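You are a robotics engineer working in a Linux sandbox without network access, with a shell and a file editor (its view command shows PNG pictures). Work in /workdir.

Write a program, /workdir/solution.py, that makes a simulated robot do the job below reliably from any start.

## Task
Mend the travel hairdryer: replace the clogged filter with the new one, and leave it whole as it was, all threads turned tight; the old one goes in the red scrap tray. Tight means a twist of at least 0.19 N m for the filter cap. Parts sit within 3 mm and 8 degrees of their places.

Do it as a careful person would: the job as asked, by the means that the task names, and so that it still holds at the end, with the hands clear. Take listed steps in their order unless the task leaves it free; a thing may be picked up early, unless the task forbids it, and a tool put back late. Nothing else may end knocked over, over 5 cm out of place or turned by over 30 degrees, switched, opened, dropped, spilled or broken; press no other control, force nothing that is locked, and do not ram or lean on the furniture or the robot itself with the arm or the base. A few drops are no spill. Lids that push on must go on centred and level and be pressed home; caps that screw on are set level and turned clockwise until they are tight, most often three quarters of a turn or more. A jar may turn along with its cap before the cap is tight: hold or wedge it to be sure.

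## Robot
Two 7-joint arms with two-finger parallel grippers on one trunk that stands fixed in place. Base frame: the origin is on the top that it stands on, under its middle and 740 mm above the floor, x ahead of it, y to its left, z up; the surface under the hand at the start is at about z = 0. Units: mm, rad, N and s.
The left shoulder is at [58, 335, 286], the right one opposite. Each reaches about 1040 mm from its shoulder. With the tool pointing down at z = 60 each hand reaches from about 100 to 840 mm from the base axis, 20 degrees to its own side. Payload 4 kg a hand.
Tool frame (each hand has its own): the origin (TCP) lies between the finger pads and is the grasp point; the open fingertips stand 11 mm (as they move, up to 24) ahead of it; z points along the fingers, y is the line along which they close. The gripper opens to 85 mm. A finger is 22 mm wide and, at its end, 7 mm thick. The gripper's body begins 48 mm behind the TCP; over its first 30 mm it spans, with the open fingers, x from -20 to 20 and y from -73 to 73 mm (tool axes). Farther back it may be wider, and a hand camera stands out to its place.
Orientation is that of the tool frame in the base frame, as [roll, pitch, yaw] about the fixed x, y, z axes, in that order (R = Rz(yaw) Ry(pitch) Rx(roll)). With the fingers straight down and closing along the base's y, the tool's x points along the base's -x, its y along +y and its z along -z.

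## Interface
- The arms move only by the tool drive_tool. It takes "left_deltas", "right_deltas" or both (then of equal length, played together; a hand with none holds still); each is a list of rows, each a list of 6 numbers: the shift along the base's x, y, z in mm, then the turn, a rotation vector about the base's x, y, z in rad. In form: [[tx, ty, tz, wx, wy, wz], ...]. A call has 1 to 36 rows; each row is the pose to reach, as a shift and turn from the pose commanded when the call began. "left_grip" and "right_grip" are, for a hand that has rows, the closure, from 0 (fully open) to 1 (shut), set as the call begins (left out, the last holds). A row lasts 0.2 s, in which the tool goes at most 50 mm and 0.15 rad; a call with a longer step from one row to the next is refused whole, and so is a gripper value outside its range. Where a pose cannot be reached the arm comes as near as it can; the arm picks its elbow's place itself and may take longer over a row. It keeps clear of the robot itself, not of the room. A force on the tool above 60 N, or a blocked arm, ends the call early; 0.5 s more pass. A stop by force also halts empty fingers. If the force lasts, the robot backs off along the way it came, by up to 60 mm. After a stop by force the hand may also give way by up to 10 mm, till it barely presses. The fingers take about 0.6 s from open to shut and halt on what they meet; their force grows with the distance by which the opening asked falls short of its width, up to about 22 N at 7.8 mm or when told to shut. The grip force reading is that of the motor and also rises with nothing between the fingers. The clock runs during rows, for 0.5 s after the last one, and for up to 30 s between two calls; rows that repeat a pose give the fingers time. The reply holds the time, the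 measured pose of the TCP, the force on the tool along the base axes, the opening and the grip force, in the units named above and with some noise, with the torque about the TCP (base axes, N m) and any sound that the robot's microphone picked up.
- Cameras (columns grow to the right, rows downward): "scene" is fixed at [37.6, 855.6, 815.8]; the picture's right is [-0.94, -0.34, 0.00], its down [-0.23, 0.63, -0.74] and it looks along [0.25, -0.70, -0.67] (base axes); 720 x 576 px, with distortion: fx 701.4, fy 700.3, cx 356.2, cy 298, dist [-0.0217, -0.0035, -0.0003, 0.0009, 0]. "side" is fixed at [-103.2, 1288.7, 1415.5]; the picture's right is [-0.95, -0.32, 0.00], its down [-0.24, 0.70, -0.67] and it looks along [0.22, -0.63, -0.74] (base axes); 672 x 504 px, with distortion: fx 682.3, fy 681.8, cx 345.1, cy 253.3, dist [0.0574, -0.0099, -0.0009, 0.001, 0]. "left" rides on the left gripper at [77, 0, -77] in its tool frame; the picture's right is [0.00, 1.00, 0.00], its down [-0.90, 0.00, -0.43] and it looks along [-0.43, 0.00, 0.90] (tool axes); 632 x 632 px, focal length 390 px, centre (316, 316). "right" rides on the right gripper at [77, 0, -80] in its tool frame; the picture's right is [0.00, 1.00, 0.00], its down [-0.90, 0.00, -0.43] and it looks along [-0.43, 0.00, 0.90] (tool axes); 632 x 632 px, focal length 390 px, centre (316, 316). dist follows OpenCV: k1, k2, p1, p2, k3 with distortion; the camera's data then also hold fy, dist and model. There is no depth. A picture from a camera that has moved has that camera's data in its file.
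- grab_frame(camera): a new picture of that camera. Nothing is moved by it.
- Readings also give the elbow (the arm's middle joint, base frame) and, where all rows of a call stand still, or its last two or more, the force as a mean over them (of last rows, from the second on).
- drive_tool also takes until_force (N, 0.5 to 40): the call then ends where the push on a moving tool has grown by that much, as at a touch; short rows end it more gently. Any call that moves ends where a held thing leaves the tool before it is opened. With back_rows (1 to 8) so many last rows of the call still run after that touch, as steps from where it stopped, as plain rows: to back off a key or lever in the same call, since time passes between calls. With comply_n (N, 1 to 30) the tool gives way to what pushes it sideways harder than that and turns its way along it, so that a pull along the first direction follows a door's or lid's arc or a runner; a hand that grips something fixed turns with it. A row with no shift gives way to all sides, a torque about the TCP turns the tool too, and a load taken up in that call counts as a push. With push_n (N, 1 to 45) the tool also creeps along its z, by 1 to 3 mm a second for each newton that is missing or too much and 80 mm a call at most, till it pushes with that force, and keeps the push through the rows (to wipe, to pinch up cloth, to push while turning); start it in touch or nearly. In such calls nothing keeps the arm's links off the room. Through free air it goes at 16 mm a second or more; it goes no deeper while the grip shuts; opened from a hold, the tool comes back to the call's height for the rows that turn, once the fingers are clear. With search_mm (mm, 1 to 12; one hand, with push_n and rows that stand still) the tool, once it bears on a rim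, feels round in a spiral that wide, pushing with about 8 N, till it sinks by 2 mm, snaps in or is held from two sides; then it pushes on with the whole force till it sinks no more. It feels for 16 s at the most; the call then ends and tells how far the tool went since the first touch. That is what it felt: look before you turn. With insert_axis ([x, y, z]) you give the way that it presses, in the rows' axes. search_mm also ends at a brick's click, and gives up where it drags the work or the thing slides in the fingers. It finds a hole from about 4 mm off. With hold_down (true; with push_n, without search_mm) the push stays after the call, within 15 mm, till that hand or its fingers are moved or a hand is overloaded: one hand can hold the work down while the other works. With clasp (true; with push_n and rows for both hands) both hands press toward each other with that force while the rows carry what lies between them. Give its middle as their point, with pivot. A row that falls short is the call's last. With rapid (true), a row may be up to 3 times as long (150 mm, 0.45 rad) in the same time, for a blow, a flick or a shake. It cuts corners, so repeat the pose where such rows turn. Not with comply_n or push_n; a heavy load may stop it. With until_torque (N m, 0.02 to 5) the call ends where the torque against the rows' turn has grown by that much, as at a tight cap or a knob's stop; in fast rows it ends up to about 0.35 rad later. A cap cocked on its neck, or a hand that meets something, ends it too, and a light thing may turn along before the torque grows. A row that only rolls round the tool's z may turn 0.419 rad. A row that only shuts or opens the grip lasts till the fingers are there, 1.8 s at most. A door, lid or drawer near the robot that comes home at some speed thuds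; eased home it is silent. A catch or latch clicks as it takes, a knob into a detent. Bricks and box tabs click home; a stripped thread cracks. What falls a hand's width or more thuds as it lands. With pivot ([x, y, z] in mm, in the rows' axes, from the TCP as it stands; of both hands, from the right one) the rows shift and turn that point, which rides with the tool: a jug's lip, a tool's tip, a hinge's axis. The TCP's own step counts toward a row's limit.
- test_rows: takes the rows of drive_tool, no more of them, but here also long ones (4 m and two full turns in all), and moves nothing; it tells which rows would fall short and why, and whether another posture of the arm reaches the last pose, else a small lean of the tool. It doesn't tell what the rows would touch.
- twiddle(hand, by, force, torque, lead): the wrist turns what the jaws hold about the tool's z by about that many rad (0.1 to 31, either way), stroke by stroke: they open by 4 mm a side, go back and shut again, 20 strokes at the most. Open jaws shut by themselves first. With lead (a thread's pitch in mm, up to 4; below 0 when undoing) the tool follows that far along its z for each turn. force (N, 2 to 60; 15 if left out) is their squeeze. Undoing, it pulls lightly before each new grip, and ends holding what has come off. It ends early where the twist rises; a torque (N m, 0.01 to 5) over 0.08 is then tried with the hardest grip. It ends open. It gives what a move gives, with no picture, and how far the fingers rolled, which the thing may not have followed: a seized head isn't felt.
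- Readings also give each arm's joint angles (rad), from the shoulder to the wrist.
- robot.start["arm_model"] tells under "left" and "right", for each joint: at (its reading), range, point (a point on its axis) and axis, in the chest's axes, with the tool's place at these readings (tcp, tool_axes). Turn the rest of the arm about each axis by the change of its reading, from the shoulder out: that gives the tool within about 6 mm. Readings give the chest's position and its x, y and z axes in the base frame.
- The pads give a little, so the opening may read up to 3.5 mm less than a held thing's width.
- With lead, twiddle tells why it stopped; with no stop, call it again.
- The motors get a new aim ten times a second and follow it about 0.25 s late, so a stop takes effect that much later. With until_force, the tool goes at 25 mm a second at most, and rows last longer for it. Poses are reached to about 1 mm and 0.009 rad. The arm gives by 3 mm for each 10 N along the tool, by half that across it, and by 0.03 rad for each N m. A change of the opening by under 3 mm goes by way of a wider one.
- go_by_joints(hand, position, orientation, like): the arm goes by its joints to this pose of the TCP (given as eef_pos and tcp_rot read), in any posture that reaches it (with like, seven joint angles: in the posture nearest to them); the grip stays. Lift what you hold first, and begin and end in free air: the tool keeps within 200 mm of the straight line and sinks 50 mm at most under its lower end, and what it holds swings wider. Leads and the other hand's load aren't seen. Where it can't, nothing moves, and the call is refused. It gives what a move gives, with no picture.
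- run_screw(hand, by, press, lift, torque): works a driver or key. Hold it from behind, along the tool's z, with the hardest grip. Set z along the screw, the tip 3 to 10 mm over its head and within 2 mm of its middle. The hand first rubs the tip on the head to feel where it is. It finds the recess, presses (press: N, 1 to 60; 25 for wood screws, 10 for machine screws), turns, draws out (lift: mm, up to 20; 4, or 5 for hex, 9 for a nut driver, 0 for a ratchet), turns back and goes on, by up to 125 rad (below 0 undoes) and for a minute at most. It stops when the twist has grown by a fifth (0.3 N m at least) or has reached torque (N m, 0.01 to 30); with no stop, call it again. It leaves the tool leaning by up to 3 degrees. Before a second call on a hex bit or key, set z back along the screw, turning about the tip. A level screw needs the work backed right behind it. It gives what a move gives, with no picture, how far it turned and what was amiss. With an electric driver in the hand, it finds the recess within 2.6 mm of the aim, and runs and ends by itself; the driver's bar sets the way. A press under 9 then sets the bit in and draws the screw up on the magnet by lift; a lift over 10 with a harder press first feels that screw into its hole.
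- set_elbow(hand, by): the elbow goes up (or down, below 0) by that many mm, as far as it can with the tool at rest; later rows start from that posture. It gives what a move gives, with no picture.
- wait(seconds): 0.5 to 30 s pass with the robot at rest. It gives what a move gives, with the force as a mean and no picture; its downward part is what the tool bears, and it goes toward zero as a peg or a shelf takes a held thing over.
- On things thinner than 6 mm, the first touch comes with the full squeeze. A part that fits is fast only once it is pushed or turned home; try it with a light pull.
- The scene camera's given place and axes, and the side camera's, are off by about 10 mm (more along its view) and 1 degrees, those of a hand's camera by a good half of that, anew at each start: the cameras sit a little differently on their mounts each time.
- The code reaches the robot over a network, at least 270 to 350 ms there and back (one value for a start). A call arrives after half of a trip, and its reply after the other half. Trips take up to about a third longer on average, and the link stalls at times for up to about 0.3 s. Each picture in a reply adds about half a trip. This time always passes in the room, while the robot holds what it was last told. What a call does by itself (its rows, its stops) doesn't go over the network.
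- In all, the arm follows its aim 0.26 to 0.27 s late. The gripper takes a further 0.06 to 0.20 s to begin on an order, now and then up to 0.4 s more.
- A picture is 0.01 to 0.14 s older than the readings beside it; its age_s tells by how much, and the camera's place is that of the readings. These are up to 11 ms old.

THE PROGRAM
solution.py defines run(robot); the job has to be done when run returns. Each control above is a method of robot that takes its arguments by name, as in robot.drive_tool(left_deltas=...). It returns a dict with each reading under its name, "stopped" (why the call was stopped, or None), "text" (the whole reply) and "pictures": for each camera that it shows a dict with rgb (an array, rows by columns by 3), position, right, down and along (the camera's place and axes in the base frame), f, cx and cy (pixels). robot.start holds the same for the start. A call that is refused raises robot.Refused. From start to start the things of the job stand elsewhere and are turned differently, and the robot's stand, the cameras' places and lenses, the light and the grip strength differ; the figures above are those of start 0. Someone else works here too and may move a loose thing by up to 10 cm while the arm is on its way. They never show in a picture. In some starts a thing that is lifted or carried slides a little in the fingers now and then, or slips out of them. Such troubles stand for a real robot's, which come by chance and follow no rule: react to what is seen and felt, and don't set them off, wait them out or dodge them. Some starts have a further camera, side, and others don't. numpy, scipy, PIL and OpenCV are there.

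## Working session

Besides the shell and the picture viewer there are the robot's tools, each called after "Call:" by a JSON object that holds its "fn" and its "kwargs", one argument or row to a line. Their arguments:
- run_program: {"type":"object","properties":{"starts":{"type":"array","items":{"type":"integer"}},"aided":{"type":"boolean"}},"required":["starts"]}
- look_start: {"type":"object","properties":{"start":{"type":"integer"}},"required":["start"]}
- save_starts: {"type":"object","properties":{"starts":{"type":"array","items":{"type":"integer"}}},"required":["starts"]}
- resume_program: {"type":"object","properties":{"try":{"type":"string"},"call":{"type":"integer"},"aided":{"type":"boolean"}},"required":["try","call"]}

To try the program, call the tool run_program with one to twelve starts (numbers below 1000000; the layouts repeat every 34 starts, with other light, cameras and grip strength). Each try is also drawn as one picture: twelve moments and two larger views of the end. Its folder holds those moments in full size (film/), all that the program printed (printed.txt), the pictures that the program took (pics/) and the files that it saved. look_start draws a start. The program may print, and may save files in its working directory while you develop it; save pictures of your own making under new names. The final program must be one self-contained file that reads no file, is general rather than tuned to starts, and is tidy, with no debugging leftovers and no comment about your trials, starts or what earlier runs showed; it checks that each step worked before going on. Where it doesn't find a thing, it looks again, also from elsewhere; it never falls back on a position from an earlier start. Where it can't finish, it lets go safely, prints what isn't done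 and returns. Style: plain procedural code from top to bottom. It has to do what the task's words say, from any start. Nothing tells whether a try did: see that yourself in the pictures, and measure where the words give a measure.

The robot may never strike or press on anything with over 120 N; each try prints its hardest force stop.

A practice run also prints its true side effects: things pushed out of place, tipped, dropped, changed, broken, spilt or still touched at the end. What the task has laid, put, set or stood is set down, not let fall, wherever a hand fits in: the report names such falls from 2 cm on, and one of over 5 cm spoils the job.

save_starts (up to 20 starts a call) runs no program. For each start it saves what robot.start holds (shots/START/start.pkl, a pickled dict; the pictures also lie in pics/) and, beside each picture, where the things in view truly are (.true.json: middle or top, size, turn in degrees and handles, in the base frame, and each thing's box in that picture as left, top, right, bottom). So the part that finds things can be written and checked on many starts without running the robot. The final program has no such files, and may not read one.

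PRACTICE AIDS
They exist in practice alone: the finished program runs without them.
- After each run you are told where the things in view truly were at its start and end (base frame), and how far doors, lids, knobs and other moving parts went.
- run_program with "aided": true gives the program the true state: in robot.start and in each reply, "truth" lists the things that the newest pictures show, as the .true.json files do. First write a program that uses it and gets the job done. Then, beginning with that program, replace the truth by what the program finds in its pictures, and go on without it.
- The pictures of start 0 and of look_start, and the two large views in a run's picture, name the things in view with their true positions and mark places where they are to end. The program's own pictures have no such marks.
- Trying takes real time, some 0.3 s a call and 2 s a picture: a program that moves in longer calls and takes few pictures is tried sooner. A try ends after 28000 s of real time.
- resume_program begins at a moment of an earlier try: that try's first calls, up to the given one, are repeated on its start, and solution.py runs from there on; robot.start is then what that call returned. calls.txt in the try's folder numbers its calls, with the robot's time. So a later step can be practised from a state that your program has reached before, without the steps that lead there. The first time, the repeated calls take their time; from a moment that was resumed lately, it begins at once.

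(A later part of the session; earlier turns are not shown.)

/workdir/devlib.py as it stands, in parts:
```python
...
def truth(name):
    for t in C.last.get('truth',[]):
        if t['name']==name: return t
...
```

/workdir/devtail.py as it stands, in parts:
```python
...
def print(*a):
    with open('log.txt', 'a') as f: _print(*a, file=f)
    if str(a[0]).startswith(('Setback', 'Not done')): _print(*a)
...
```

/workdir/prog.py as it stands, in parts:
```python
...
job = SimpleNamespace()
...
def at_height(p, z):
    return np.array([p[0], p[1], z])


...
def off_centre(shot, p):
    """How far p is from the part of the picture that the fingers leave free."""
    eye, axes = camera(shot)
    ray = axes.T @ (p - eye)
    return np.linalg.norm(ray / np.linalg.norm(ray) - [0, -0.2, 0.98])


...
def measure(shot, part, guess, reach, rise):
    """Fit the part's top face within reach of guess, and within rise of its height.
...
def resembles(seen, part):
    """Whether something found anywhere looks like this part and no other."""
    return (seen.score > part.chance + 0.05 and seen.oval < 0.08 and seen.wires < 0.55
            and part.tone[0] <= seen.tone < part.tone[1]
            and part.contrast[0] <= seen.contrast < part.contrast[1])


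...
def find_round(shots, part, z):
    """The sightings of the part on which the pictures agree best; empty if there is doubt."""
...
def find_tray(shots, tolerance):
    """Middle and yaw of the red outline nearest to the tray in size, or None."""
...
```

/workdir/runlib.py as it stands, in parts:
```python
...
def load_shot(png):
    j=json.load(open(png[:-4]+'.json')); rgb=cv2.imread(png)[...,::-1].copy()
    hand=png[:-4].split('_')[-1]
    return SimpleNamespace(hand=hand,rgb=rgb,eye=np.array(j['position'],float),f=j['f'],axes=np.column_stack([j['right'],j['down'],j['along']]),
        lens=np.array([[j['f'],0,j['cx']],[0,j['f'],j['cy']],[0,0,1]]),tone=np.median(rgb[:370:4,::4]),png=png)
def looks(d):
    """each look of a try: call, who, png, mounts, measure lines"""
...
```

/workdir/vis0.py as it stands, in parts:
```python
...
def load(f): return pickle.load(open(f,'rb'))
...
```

View /workdir/runs/022_start7/film.png

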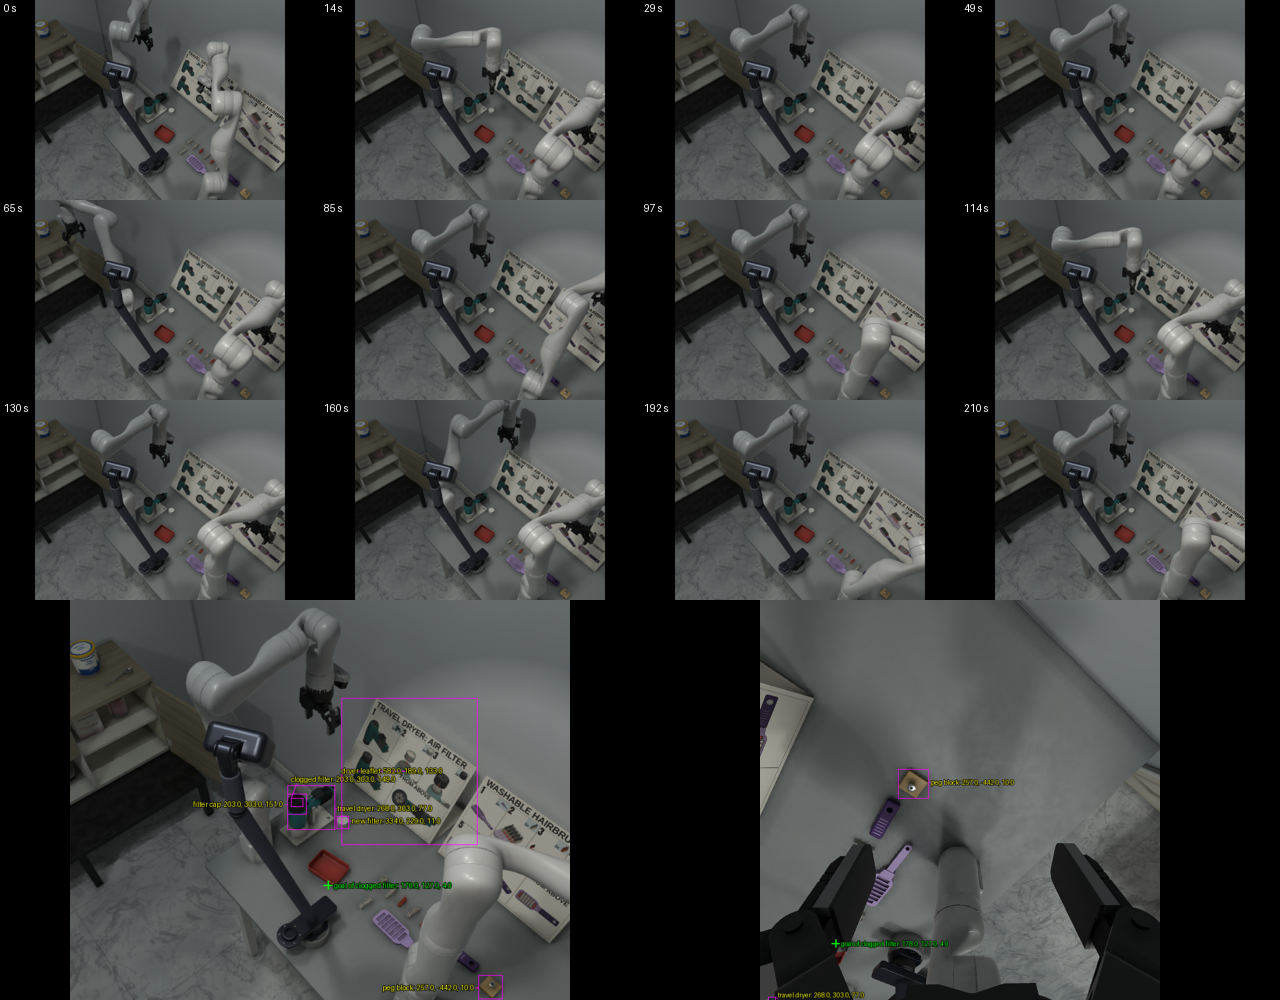

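```bash
cd /workdir && cat > e17.py <<'EOF'
import sys, numpy as np
from runlib import *
import prog as P
np.set_printoptions(precision=2, suppress=True, linewidth=200)
d=sys.argv[1]
L=looks(d)
P.job.mount={h:np.zeros(6) for h in P.HANDS}; P.job.place={}; P.job.vacant=[]
shots=[load_shot(l.png) for l in L[:int(sys.argv[2])]]
for l,s in zip(L,shots):
    for part,name,z in ((P.CAP,'filter cap',166.5),(P.NEW,'new filter',22)):
        g=P.at_height(l.truth[name][0],z)
        if P.off_centre(s,g)>0.75: continue
        m=P.measure(s,part,g,15,0)
        print(l.call,name,m.level,'score %.2f oval %.2f wires %.2f tone %.2f contrast %.2f'%(m.score,m.oval,m.wires,m.tone,m.contrast),P.resembles(m,part))
for n in (4,8,12,16):
    sh=shots[:n]
    print(n,len(P.find_round(sh,P.CAP,166.5)),len(P.find_round(sh,P.NEW,22)),P.find_tray(sh,30))
EOF
python e17.py runs/022_start7 16; ls runs | grep start7$; cat runs/013_start7/log.txt | cut -c1-200 | head -30
```

```text
3 filter cap [207.55 303.99 166.5 ] score 0.63 oval 0.13 wires 0.26 tone 0.25 contrast 0.96 False
3 new filter [336.8  230.01  22.  ] score 1.81 oval 0.02 wires 0.00 tone 1.54 contrast 1.07 True
5 filter cap [211.43 310.26 166.5 ] score 0.74 oval 0.09 wires 0.45 tone 0.39 contrast 1.00 False
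5 new filter [335.78 238.21  22.  ] score 1.92 oval 0.01 wires 0.00 tone 1.81 contrast 1.04 True
7 filter cap [198.71 318.61 166.5 ] score 0.41 oval 0.06 wires 0.23 tone 0.31 contrast 1.17 False
7 new filter [326.46 242.33  22.  ] score 0.29 oval 0.01 wires 0.09 tone 0.29 contrast 0.76 False
9 filter cap [187.14 317.5  166.5 ] score 0.52 oval 0.20 wires 0.07 tone 0.30 contrast 1.00 False
9 new filter [346.69 211.02  22.  ] score 1.03 oval 0.08 wires 0.00 tone 0.33 contrast 1.25 False
21 filter cap [219.69 289.84 166.5 ] score 0.43 oval 0.06 wires -0.07 tone 0.20 contrast 0.91 False
21 new filter [342.03 225.66  22.  ] score 1.81 oval 0.00 wires 0.00 tone 1.37 contrast 1.17 True
23 filter cap [221.55 308.78 166.5 ] score 0.49 oval 0.06 wires 0.16 tone 0.35 contrast 0.97 True
23 new filter [342.39 239.02  22.  ] score 2.02 oval 0.03 wires 0.00 tone 1.82 contrast 1.05 True
25 new filter [344.02 214.15  22.  ] score 0.62 oval 0.25 wires 0.01 tone 0.47 contrast 1.05 False
30 new filter [332.83 233.43  22.  ] score 1.82 oval 0.01 wires 0.00 tone 1.56 contrast 1.10 True
4 0 2 namespace(middle=array([184.6 , 129.97,   4.  ]), yaw=np.float64(1.7561442659573572))
8 0 2 namespace(middle=array([176.58, 132.46,   4.  ]), yaw=np.float64(1.756144282602114))
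12 0 4 namespace(middle=array([176.58, 132.46,   4.  ]), yaw=np.float64(1.756144282602114))
16 0 5 namespace(middle=array([174.94, 132.03,   4.  ]), yaw=np.float64(1.7561442659573572))
013_start7
022_start7
#1 6s drive travel<use<look_around r p[319.4, -330.3, 400.2] r[0.0, 0.0] w85.1 q[0.6, -0.2, 0.5, 1.7, 0.1, 1.6, -0.1]  
#2 14s drive look_around<find_things<insist l p[243.5, 145.1, 400.6] r[-0.0, -0.78] w85.3 q[0.5, -0.1, -0.2, 1.7, -0.0, 1.6, 0.0]  
#3 look left look<look_around<find_things
#4 16s drive look_around<find_things<insist l p[318.2, 329.5, 400.4] r[0.0, 0.0] w85.3 q[0.2, -0.1, 0.2, 1.7, 0.0, 1.6, -0.0]  
#5 look left look<look_around<find_things
#6 20s drive look_around<find_things<insist l p[242.2, 514.5, 402.3] r[0.0, 0.78] w85.3 q[-0.2, -0.2, 0.5, 1.7, 0.1, 1.6, -0.1]  
#7 look left look<look_around<find_things
#8 22s drive look_around<find_things<insist l p[57.5, 589.4, 400.6] r[0.0, 1.58] w85.3 q[-0.4, -0.3, 0.8, 1.7, 0.2, 1.6, -0.3]  
#9 look left look<look_around<find_things
#10 30s drive travel<use<look_around l p[318.5, 329.1, 400.6] r[0.0, 0.0] w85.3 q[0.2, -0.1, 0.1, 1.7, 0.0, 1.6, -0.0]  
#11 32s drive look_around<find_things<insist r p[242.9, -146.0, 399.5] r[0.0, 0.78] w85.1 q[0.9, -0.1, 0.1, 1.7, 0.0, 1.6, -0.0]  
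#12 look right look<look_around<find_things
#13 35s drive look_around<find_things<insist r p[318.5, -330.2, 399.2] r[0.0, 0.0] w85.1 q[0.6, -0.2, 0.5, 1.7, 0.1, 1.6, -0.1]  
#14 look right look<look_around<find_things
#15 38s drive look_around<find_things<insist r p[242.6, -515.5, 400.2] r[0.0, -0.79] w85.1 q[0.3, -0.2, 0.8, 1.7, 0.2, 1.6, -0.3]  
#16 look right look<look_around<find_things
#17 41s drive look_around<find_things<insist r p[60.0, -589.7, 398.8] r[0.0, -1.57] w85.1 q[-0.1, -0.4, 1.0, 1.7, 0.3, 1.7, -0.5]  
#18 look right look<look_around<find_things
#19 50s drive travel<use<look_around r p[319.2, -328.7, 399.0] r[0.0, 0.0] w85.1 q[0.6, -0.2, 0.5, 1.7, 0.1, 1.6, -0.1]  
#20 53s drive look_around<find_things<insist l p[400.9, -10.0, 399.1] r[0.0, -0.79] w85.3 q[0.7, 0.4, -0.2, 1.0, 0.1, 1.7, -0.0]  
#21 look left look<look_around<find_things
#22 56s drive look_around<find_things<insist l p[539.6, 330.9, 400.2] r[0.0, 0.0] w85.3 q[0.1, 0.4, 0.1, 1.0, -0.1, 1.7, 0.0]  
#23 look left look<look_around<find_things
#24 60s drive look_around<find_things<insist l p[401.5, 668.8, 397.2] r[0.0, 0.78] w85.3 q[-0.6, 0.4, 0.4, 1.1, -0.2, 1.7, 0.1]  
#25 look left look<look_around<find_things
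#26 64s drive look_around<find_things<insist l p[61.7, 810.7, 400.6] r[-0.0, 1.57] w85.3 q[-1.2, 0.4, 0.7, 1.1, -0.3, 1.7, 0.2]  
#27 look left look<look_around<find_things
    calib [[201.9, 303.8, 166.6], [332.1, 230.4, 21.9]] {'left': array([ 3. , -2.8, -8.3, -1.1,  0.3,  0.1]), 'right': array([ 0., -0., -0.,  0., -0., -0.])}
#28 74s drive travel<use<find_things l p[60.2, 588.2, 399.5] r[0.0, 1.57] w85.3 q[-0.9, -0.2, 0.6, 1.7, 0.1, 1.6, -0.1]  
#29 79s drive calibrate_on<find_things<insist r p[200.5, 303.3, 280.1] r[-0.0, 0.75] w85.1 q[1.4, 0.9, 0.2, 0.5, -0.1, 1.7, -0.6]  
```

```bash
cd /workdir && python - <<'EOF'
import cv2, numpy as np
from runlib import *
L=looks('runs/022_start7')
ims=[cv2.imread(L[i].png) for i in (0,1,2,3)]
ims=[np.uint8(np.clip(i*1.6,0,255)) for i in ims]
cv2.imwrite('my/s7.png',np.vstack([np.hstack(ims[:2]),np.hstack(ims[2:])]))
EOF
```

```text
(no output)
```

View /workdir/my/s7.png

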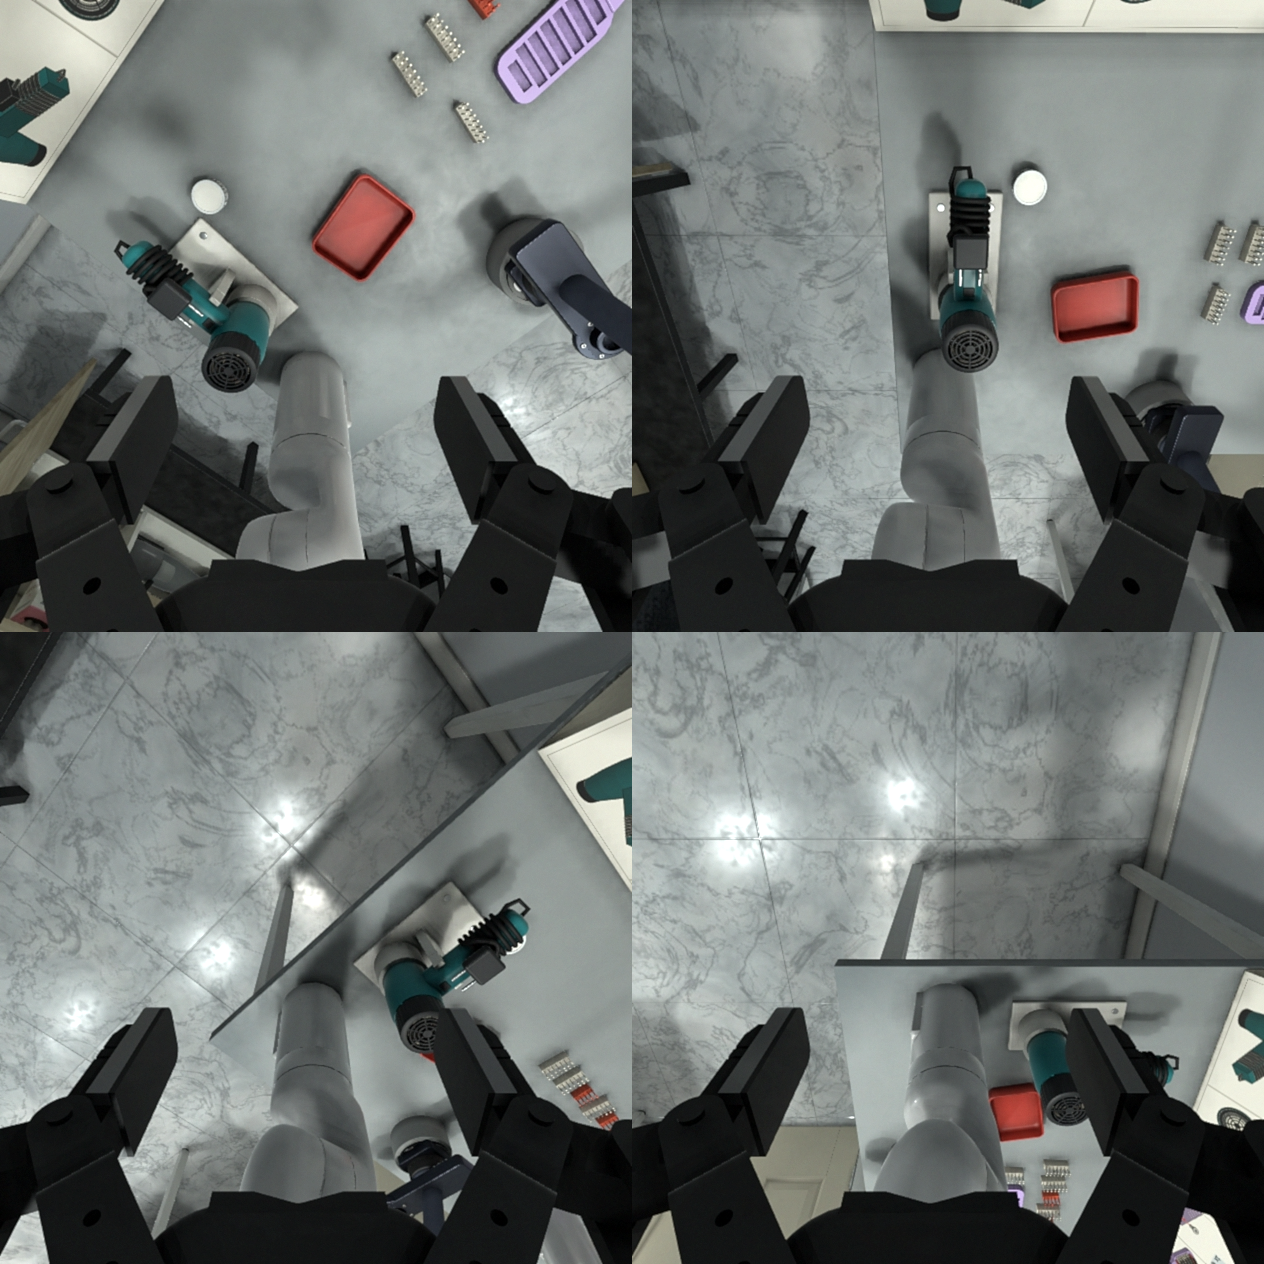

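```bash
cd /workdir && grep -n -E "stopped|Setback|DROP|Done|lying" runs/022_start26/log.txt | cut -c1-260 | head -80
```

```text
33:Done: find the dryer, the new filter and the tray
55:#36 142s drive touch<set_down<set_aside l p[33.0, 584.3, 26.6] r[0.0, 1.94] w56.9 q[-1.5, 0.5, 0.3, 2.5, -0.8, 0.2, 0.6] stopped in row 20 (left hand): the force on the tool changed by as much as was asked; the  
59:Done: take the cap off
79:#55 173s drive touch<set_down<scrap_old_filter l p[199.3, 420.6, 39.1] r[0.42, 0.35] w38.3 q[-0.3, 0.6, 0.2, 2.4, -0.1, 0.6, 0.3] stopped in row 20 (left hand): the force on the tool changed by as much as was asked; the  
86:Done: put the clogged filter in the tray
87:DROP new filter
102:#76 212s drive touch<set_down<set_aside l p[302.3, 434.9, 27.4] r[-1.01, 1.75] w38.3 q[0.9, 1.1, 0.6, 2.2, 0.5, 0.6, -2.7] stopped in row 20 (left hand): the force on the tool changed by as much as was asked; the  
115:    lying [386. 634.  19.] -47.0 0.41
116:    lying [189. 417.  19.] 50.0 0.82
117:    lying [ -1. 918.  19.] -7.0 0.18
118:    lying [-186.  911.   19.] 0.0 0.22
137:    lying [ 40. 918.  19.] -5.0 0.17
138:    lying [-192.  911.   19.] 24.0 0.34
139:    lying [192. 418.  19.] 35.0 0.85
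140:    lying [-135.  911.   19.] -2.0 0.16
151:#104 273s go_by unwind<look_around<search r p[264.0, -493.1, 402.7] r[-0.14, -0.71] w85.2 q[-0.4, -0.2, 0.1, 1.8, 0.2, 1.5, -0.3] stopped (right hand): the force on the tool passed its limit at 64 N (the readings are fro ['stops so far: 1, the hardest at 6
152:#105 275s drive look_around<search<locate r p[261.9, -486.3, 404.7] r[-0.12, -0.7] w85.2 q[-0.4, -0.2, 0.1, 1.7, 0.1, 1.5, -0.2] stopped in row 4 (right hand): the force on the tool passed its limit at 60 N (the reading ['stops so far: 2, the hardest at 64
156:#108 278s go_by unwind<look_around<search r p[280.1, -490.3, 405.5] r[-0.14, -0.7] w85.2 q[-0.5, -0.2, 0.0, 1.7, 0.1, 1.5, -0.2] stopped (right hand): the force on the tool passed its limit at 60 N (the readings are fro ['stops so far: 3, the hardest at 64
157:    lying [ 40. 918.  19.] -5.0 0.17
158:    lying [-192.  911.   19.] 24.0 0.34
159:    lying [192. 418.  19.] 35.0 0.85
160:    lying [-135.  911.   19.] -2.0 0.16
174:    lying [386. 239.  19.] 5.0 0.49
175:    lying [-161.  784.   19.] 7.0 0.3
176:    lying [ 23. 576.  19.] 36.0 0.66
177:    lying [402. 386.  19.] -12.0 0.51
185:#123 333s drive look_around<search<locate r p[515.1, -475.8, 407.1] r[-0.0, -0.34] w85.2 q[-0.4, 0.4, -0.1, 1.0, 0.0, 1.7, -0.1] stopped in row 9 (right hand): the arm was blocked (forearm on something outside); the com ['the right forearm leant on somethi
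190:#127 339s drive look_around<search<locate r p[375.7, -483.6, 395.5] r[-0.06, -0.55] w84.9 q[-0.4, 0.0, 0.0, 1.5, 0.1, 1.5, -0.1] stopped in row 5 (right hand): the force on the tool passed its limit at 66 N (the reading ['hardest press of base, trunk or ar
195:    lying [386. 239.  19.] 5.0 0.49
196:    lying [-161.  784.   19.] 7.0 0.3
197:    lying [ 23. 576.  19.] 36.0 0.66
198:    lying [402. 386.  19.] -12.0 0.51
199:Setback: the new filter is not to be seen
211:    lying [-318.  122.   19.] 38.0 0.07
212:    lying [-318.  122.   19.] 38.0 0.07
213:    lying [-318.  122.   19.] 38.0 0.07
214:    lying [-318.  122.   19.] 38.0 0.07
233:    lying [384. 281.  19.] 2.0 0.88
234:    lying [530. 201.  19.] -81.0 0.28
235:    lying [-268.  787.   19.] 55.0 0.04
236:    lying [-132.  783.   19.] 5.0 0.33
247:#157 407s go_by unwind<look_around<search r p[264.1, -495.2, 397.5] r[-0.11, -0.72] w84.0 q[-0.5, -0.2, -0.0, 1.8, 0.2, 1.5, -0.2] stopped (right hand): the force on the tool passed its limit at 69 N (the readings are fro ['hardest press of base, trunk or 
248:#158 409s drive look_around<search<locate r p[264.1, -486.7, 396.8] r[-0.1, -0.73] w85.2 q[-0.5, -0.2, 0.0, 1.8, 0.1, 1.5, -0.2] stopped in row 4 (right hand): the force on the tool passed its limit at 61 N (the reading ['hardest press of base, trunk or ar
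252:#161 412s go_by unwind<look_around<search r p[277.9, -488.4, 399.9] r[-0.12, -0.71] w85.2 q[-0.5, -0.2, 0.0, 1.7, 0.1, 1.5, -0.2] stopped (right hand): the force on the tool passed its limit at 60 N (the readings are fro ['hardest press of base, trunk or a
253:    lying [384. 281.  19.] 2.0 0.88
254:    lying [530. 201.  19.] -81.0 0.28
255:    lying [-268.  787.   19.] 55.0 0.04
256:    lying [-132.  783.   19.] 5.0 0.33
270:Setback: no hand gets at the new filter
273:Setback: no hand gets at the new filter
276:Setback: no hand gets at the new filter
279:Setback: no hand gets at the new filter
282:Setback: no hand gets at the new filter
285:Setback: no hand gets at the new filter
288:Setback: no hand gets at the new filter
291:Setback: no hand gets at the new filter
294:Setback: no hand gets at the new filter
297:Setback: no hand gets at the new filter
300:Setback: no hand gets at the new filter
303:Setback: no hand gets at the new filter
306:Setback: no hand gets at the new filter
```

View /workdir/runs/022_start26/film.png

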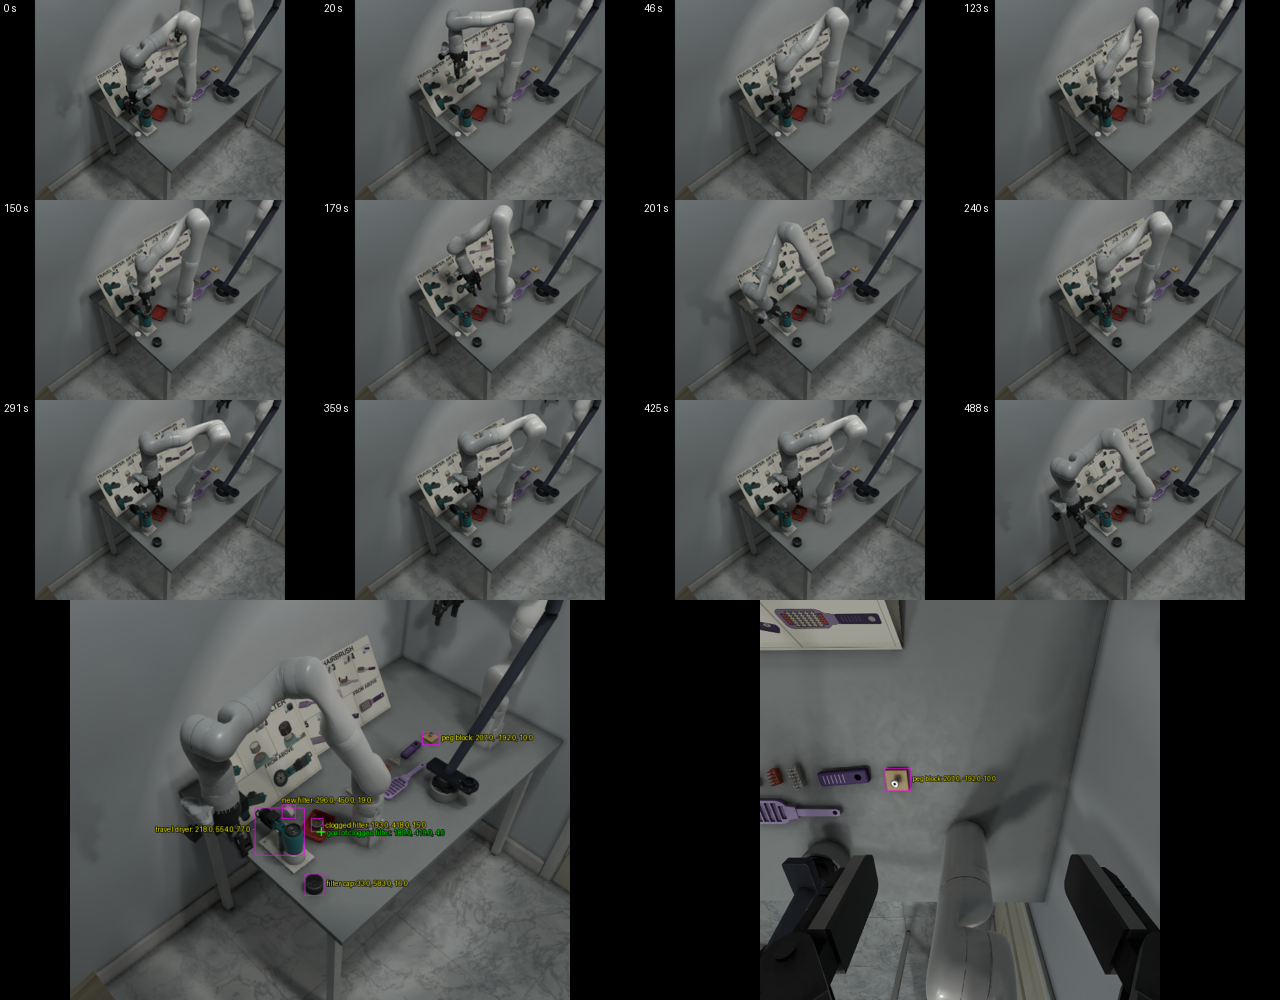

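```bash
cd /workdir && python - <<'EOF'
import pickle, json, glob, numpy as np
for s in range(34):
    d=pickle.load(open(f'shots/{s}/start.pkl','rb'))
    T={}
    for f in glob.glob(f'shots/{s}/pics/*.true.json')+glob.glob(f'shots/{s}/*.true.json'):
        j=json.load(open(f))
        items=j if isinstance(j,list) else j.get('things',j)
        for t in items: T[t['name']]=t.get('centre') or t.get('top')
    print(s,np.round(d['left_eef_pos']),np.round(d['left_tcp_rot'],1),np.round(d['right_eef_pos']),{k:[int(x) for x in v[:2]] for k,v in T.items() if k in('filter cap','new filter','scrap tray','peg block','dryer leaflet') or 'tray' in k})
EOF
```

```text
0 [410. 577. 323.] [3.1 0.  3.1] [375.  27. 350.] {'new filter': [302, 376], 'filter cap': [203, 303], 'scrap tray': [225, 138], 'dryer leaflet': [566, 179], 'red scrap tray': [225, 138]}
1 [403. 480. 379.] [-3.1  0.  -3.1] [372.  58. 300.] {'new filter': [165, 219], 'filter cap': [203, 303], 'scrap tray': [175, 101], 'dryer leaflet': [508, 188], 'red scrap tray': [175, 101]}
2 [408. 475. 416.] [3.1 0.  3.1] [373.  46. 359.] {'new filter': [347, 215], 'filter cap': [253, 303], 'scrap tray': [218, 134], 'red scrap tray': [218, 134], 'dryer leaflet': [633, 189]}
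3 [ 62. 676. 324.] [-3.1  0.   3.1] [369.  72. 321.] {'new filter': [39, 584], 'filter cap': [153, 553], 'scrap tray': [207, 389], 'peg block': [207, -192]}
4 [358. 476. 396.] [3.1 0.  3.1] [375.  35. 300.] {'new filter': [328, 190], 'filter cap': [203, 303], 'scrap tray': [153, 185], 'dryer leaflet': [525, 192], 'red scrap tray': [153, 185]}
5 [ 62. 676. 367.] [-3.1  0.   3.1] [459.  20. 360.] {'new filter': [64, 586], 'filter cap': [153, 553], 'scrap tray': [204, 422]}
6 [ 62. 677. 322.] [-3.1  0.   3.1] [375.  23. 352.] {'new filter': [330, 428], 'filter cap': [153, 553], 'scrap tray': [200, 403], 'red scrap tray': [200, 403], 'peg block': [207, -192]}
7 [361. 521. 366.] [-3.1  0.   3.1] [376.   3. 354.] {'new filter': [334, 229], 'filter cap': [203, 303], 'scrap tray': [178, 127], 'dryer leaflet': [582, 189], 'red scrap tray': [178, 127]}
8 [349. 466. 390.] [-3.1  0.  -3.1] [375.  30. 300.] {'new filter': [333, 185], 'filter cap': [203, 303], 'scrap tray': [210, 138], 'dryer leaflet': [575, 174], 'red scrap tray': [210, 138]}
9 [367. 448. 400.] [-3.1  0.  -3.1] [375.  28. 340.] {'new filter': [301, 376], 'filter cap': [203, 303], 'scrap tray': [230, 184], 'dryer leaflet': [569, 181], 'red scrap tray': [230, 184]}
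10 [380. 535. 392.] [ 3.1  0.  -3.1] [373.  52. 349.] {'new filter': [316, 215], 'filter cap': [203, 303], 'scrap tray': [178, 188], 'dryer leaflet': [573, 178], 'red scrap tray': [178, 188]}
11 [372. 495. 398.] [ 3.1  0.  -3.1] [372.  56. 358.] {'new filter': [271, 221], 'filter cap': [203, 303], 'scrap tray': [121, 165], 'dryer leaflet': [557, 189], 'red scrap tray': [121, 165]}
12 [314. 444. 424.] [-3.1  0.  -3.1] [376.  12. 300.] {'new filter': [272, 171], 'filter cap': [203, 303], 'scrap tray': [141, 190], 'dryer leaflet': [568, 190], 'red scrap tray': [141, 190]}
13 [419. 632. 345.] [ 3.1  0.  -3.1] [460.   0. 365.] {'new filter': [304, 165], 'filter cap': [203, 303], 'scrap tray': [182, 152], 'dryer leaflet': [520, 175]}
14 [423. 517. 330.] [ 3.1  0.  -3.1] [374.  40. 332.] {'new filter': [367, 209], 'filter cap': [203, 303], 'scrap tray': [166, 163], 'dryer leaflet': [563, 188], 'red scrap tray': [166, 163]}
15 [ 62. 676. 328.] [3.1 0.  3.1] [376.   0. 346.] {'new filter': [275, 433], 'filter cap': [153, 553], 'scrap tray': [31, 498], 'red scrap tray': [31, 498], 'peg block': [207, -192]}
16 [405. 491. 342.] [3.1 0.  3.1] [372.  58. 300.] {'new filter': [285, 189], 'filter cap': [203, 303], 'scrap tray': [129, 184], 'dryer leaflet': [562, 180], 'red scrap tray': [129, 184]}
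17 [ 62. 676. 352.] [ 3.1  0.  -3.1] [371.  60. 300.] {'new filter': [212, 383], 'filter cap': [153, 553], 'scrap tray': [42, 504], 'red scrap tray': [42, 504]}
18 [445. 481. 364.] [3.1 0.  3.1] [453.  80. 361.] {'new filter': [349, 202], 'filter cap': [203, 303], 'scrap tray': [217, 187], 'dryer leaflet': [582, 171], 'red scrap tray': [217, 187]}
19 [ 62. 676. 332.] [3.1 0.  3.1] [369.  72. 415.] {'new filter': [348, 477], 'filter cap': [153, 553], 'scrap tray': [205, 365]}
20 [385. 455. 374.] [3.1 0.  3.1] [370.  70. 424.] {'new filter': [210, 178], 'filter cap': [253, 303], 'scrap tray': [359, 189], 'dryer leaflet': [601, 191], 'red scrap tray': [359, 189]}
21 [367. 482. 387.] [3.1 0.  3.1] [371.  61. 300.] {'new filter': [337, 218], 'filter cap': [203, 303], 'scrap tray': [175, 127], 'dryer leaflet': [573, 177], 'red scrap tray': [175, 127]}
22 [342. 422. 427.] [3.1 0.  3.1] [452.  86. 338.] {'new filter': [199, 65], 'filter cap': [203, 303], 'scrap tray': [196, 178], 'dryer leaflet': [581, 183], 'red scrap tray': [196, 178]}
23 [ 62. 676. 411.] [3.1 0.  3.1] [374.  46. 320.] {'new filter': [202, 625], 'filter cap': [153, 553], 'scrap tray': [181, 353], 'peg block': [207, -192]}
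24 [452. 525. 335.] [-3.1  0.   3.1] [373.  50. 371.] {'new filter': [381, 192], 'filter cap': [203, 303], 'scrap tray': [193, 179], 'dryer leaflet': [558, 184], 'red scrap tray': [193, 179]}
25 [396. 442. 426.] [-3.1  0.  -3.1] [376.   2. 300.] {'new filter': [366, 216], 'filter cap': [203, 303], 'scrap tray': [121, 186], 'dryer leaflet': [535, 178], 'red scrap tray': [121, 186]}
26 [ 62. 676. 385.] [ 3.1  0.  -3.1] [376.   9. 300.] {'new filter': [153, 629], 'filter cap': [153, 553], 'scrap tray': [189, 419], 'peg block': [207, -192]}
27 [407. 559. 321.] [-3.1  0.   3.1] [372.  52. 339.] {'new filter': [350, 178], 'filter cap': [253, 303], 'scrap tray': [240, 153], 'dryer leaflet': [601, 184], 'red scrap tray': [240, 153]}
28 [405. 481. 348.] [-3.1  0.   3.1] [369.  72. 366.] {'new filter': [351, 190], 'filter cap': [203, 303], 'scrap tray': [203, 124], 'dryer leaflet': [555, 181], 'red scrap tray': [203, 124]}
29 [362. 543. 362.] [-3.1  0.  -3.1] [375.  31. 300.] {'new filter': [373, 196], 'filter cap': [203, 303], 'scrap tray': [183, 104], 'dryer leaflet': [576, 188], 'red scrap tray': [183, 104]}
30 [ 62. 677. 352.] [ 3.1  0.  -3.1] [373.  48. 334.] {'new filter': [96, 631], 'filter cap': [153, 553], 'scrap tray': [237, 428], 'peg block': [207, -192]}
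31 [337. 520. 400.] [-3.1  0.  -3.1] [374.  39. 356.] {'new filter': [308, 142], 'filter cap': [203, 303], 'scrap tray': [198, 172], 'dryer leaflet': [581, 183], 'red scrap tray': [198, 172]}
32 [400. 600. 333.] [3.1 0.  3.1] [456.  63. 364.] {'new filter': [385, 156], 'filter cap': [203, 303], 'scrap tray': [163, 158], 'dryer leaflet': [577, 187]}
33 [378. 500. 406.] [-3.1  0.  -3.1] [375.  29. 300.] {'new filter': [295, 201], 'filter cap': [203, 303], 'scrap tray': [158, 112], 'dryer leaflet': [541, 187], 'red scrap tray': [158, 112]}
```

```bash
cd /workdir && python - <<'EOF'
import cv2, numpy as np
ims=[]
for s in range(36):
    im=cv2.imread(f'shots/{s}/pics/000_scene.png')
    if im is None:
        import glob; im=cv2.imread(glob.glob(f'shots/{s}/pics/*scene.png')[0])
    im=cv2.resize(im,(300,240),interpolation=cv2.INTER_AREA); im=np.uint8(np.clip(im*(110/im.mean()),0,255))
    cv2.putText(im,str(s),(4,20),0,0.7,(0,255,255),2); ims.append(im)
cv2.imwrite('my/allscenes.png',np.vstack([np.hstack(ims[i:i+6]) for i in range(0,36,6)]))
EOF
```

```text
(no output)
```

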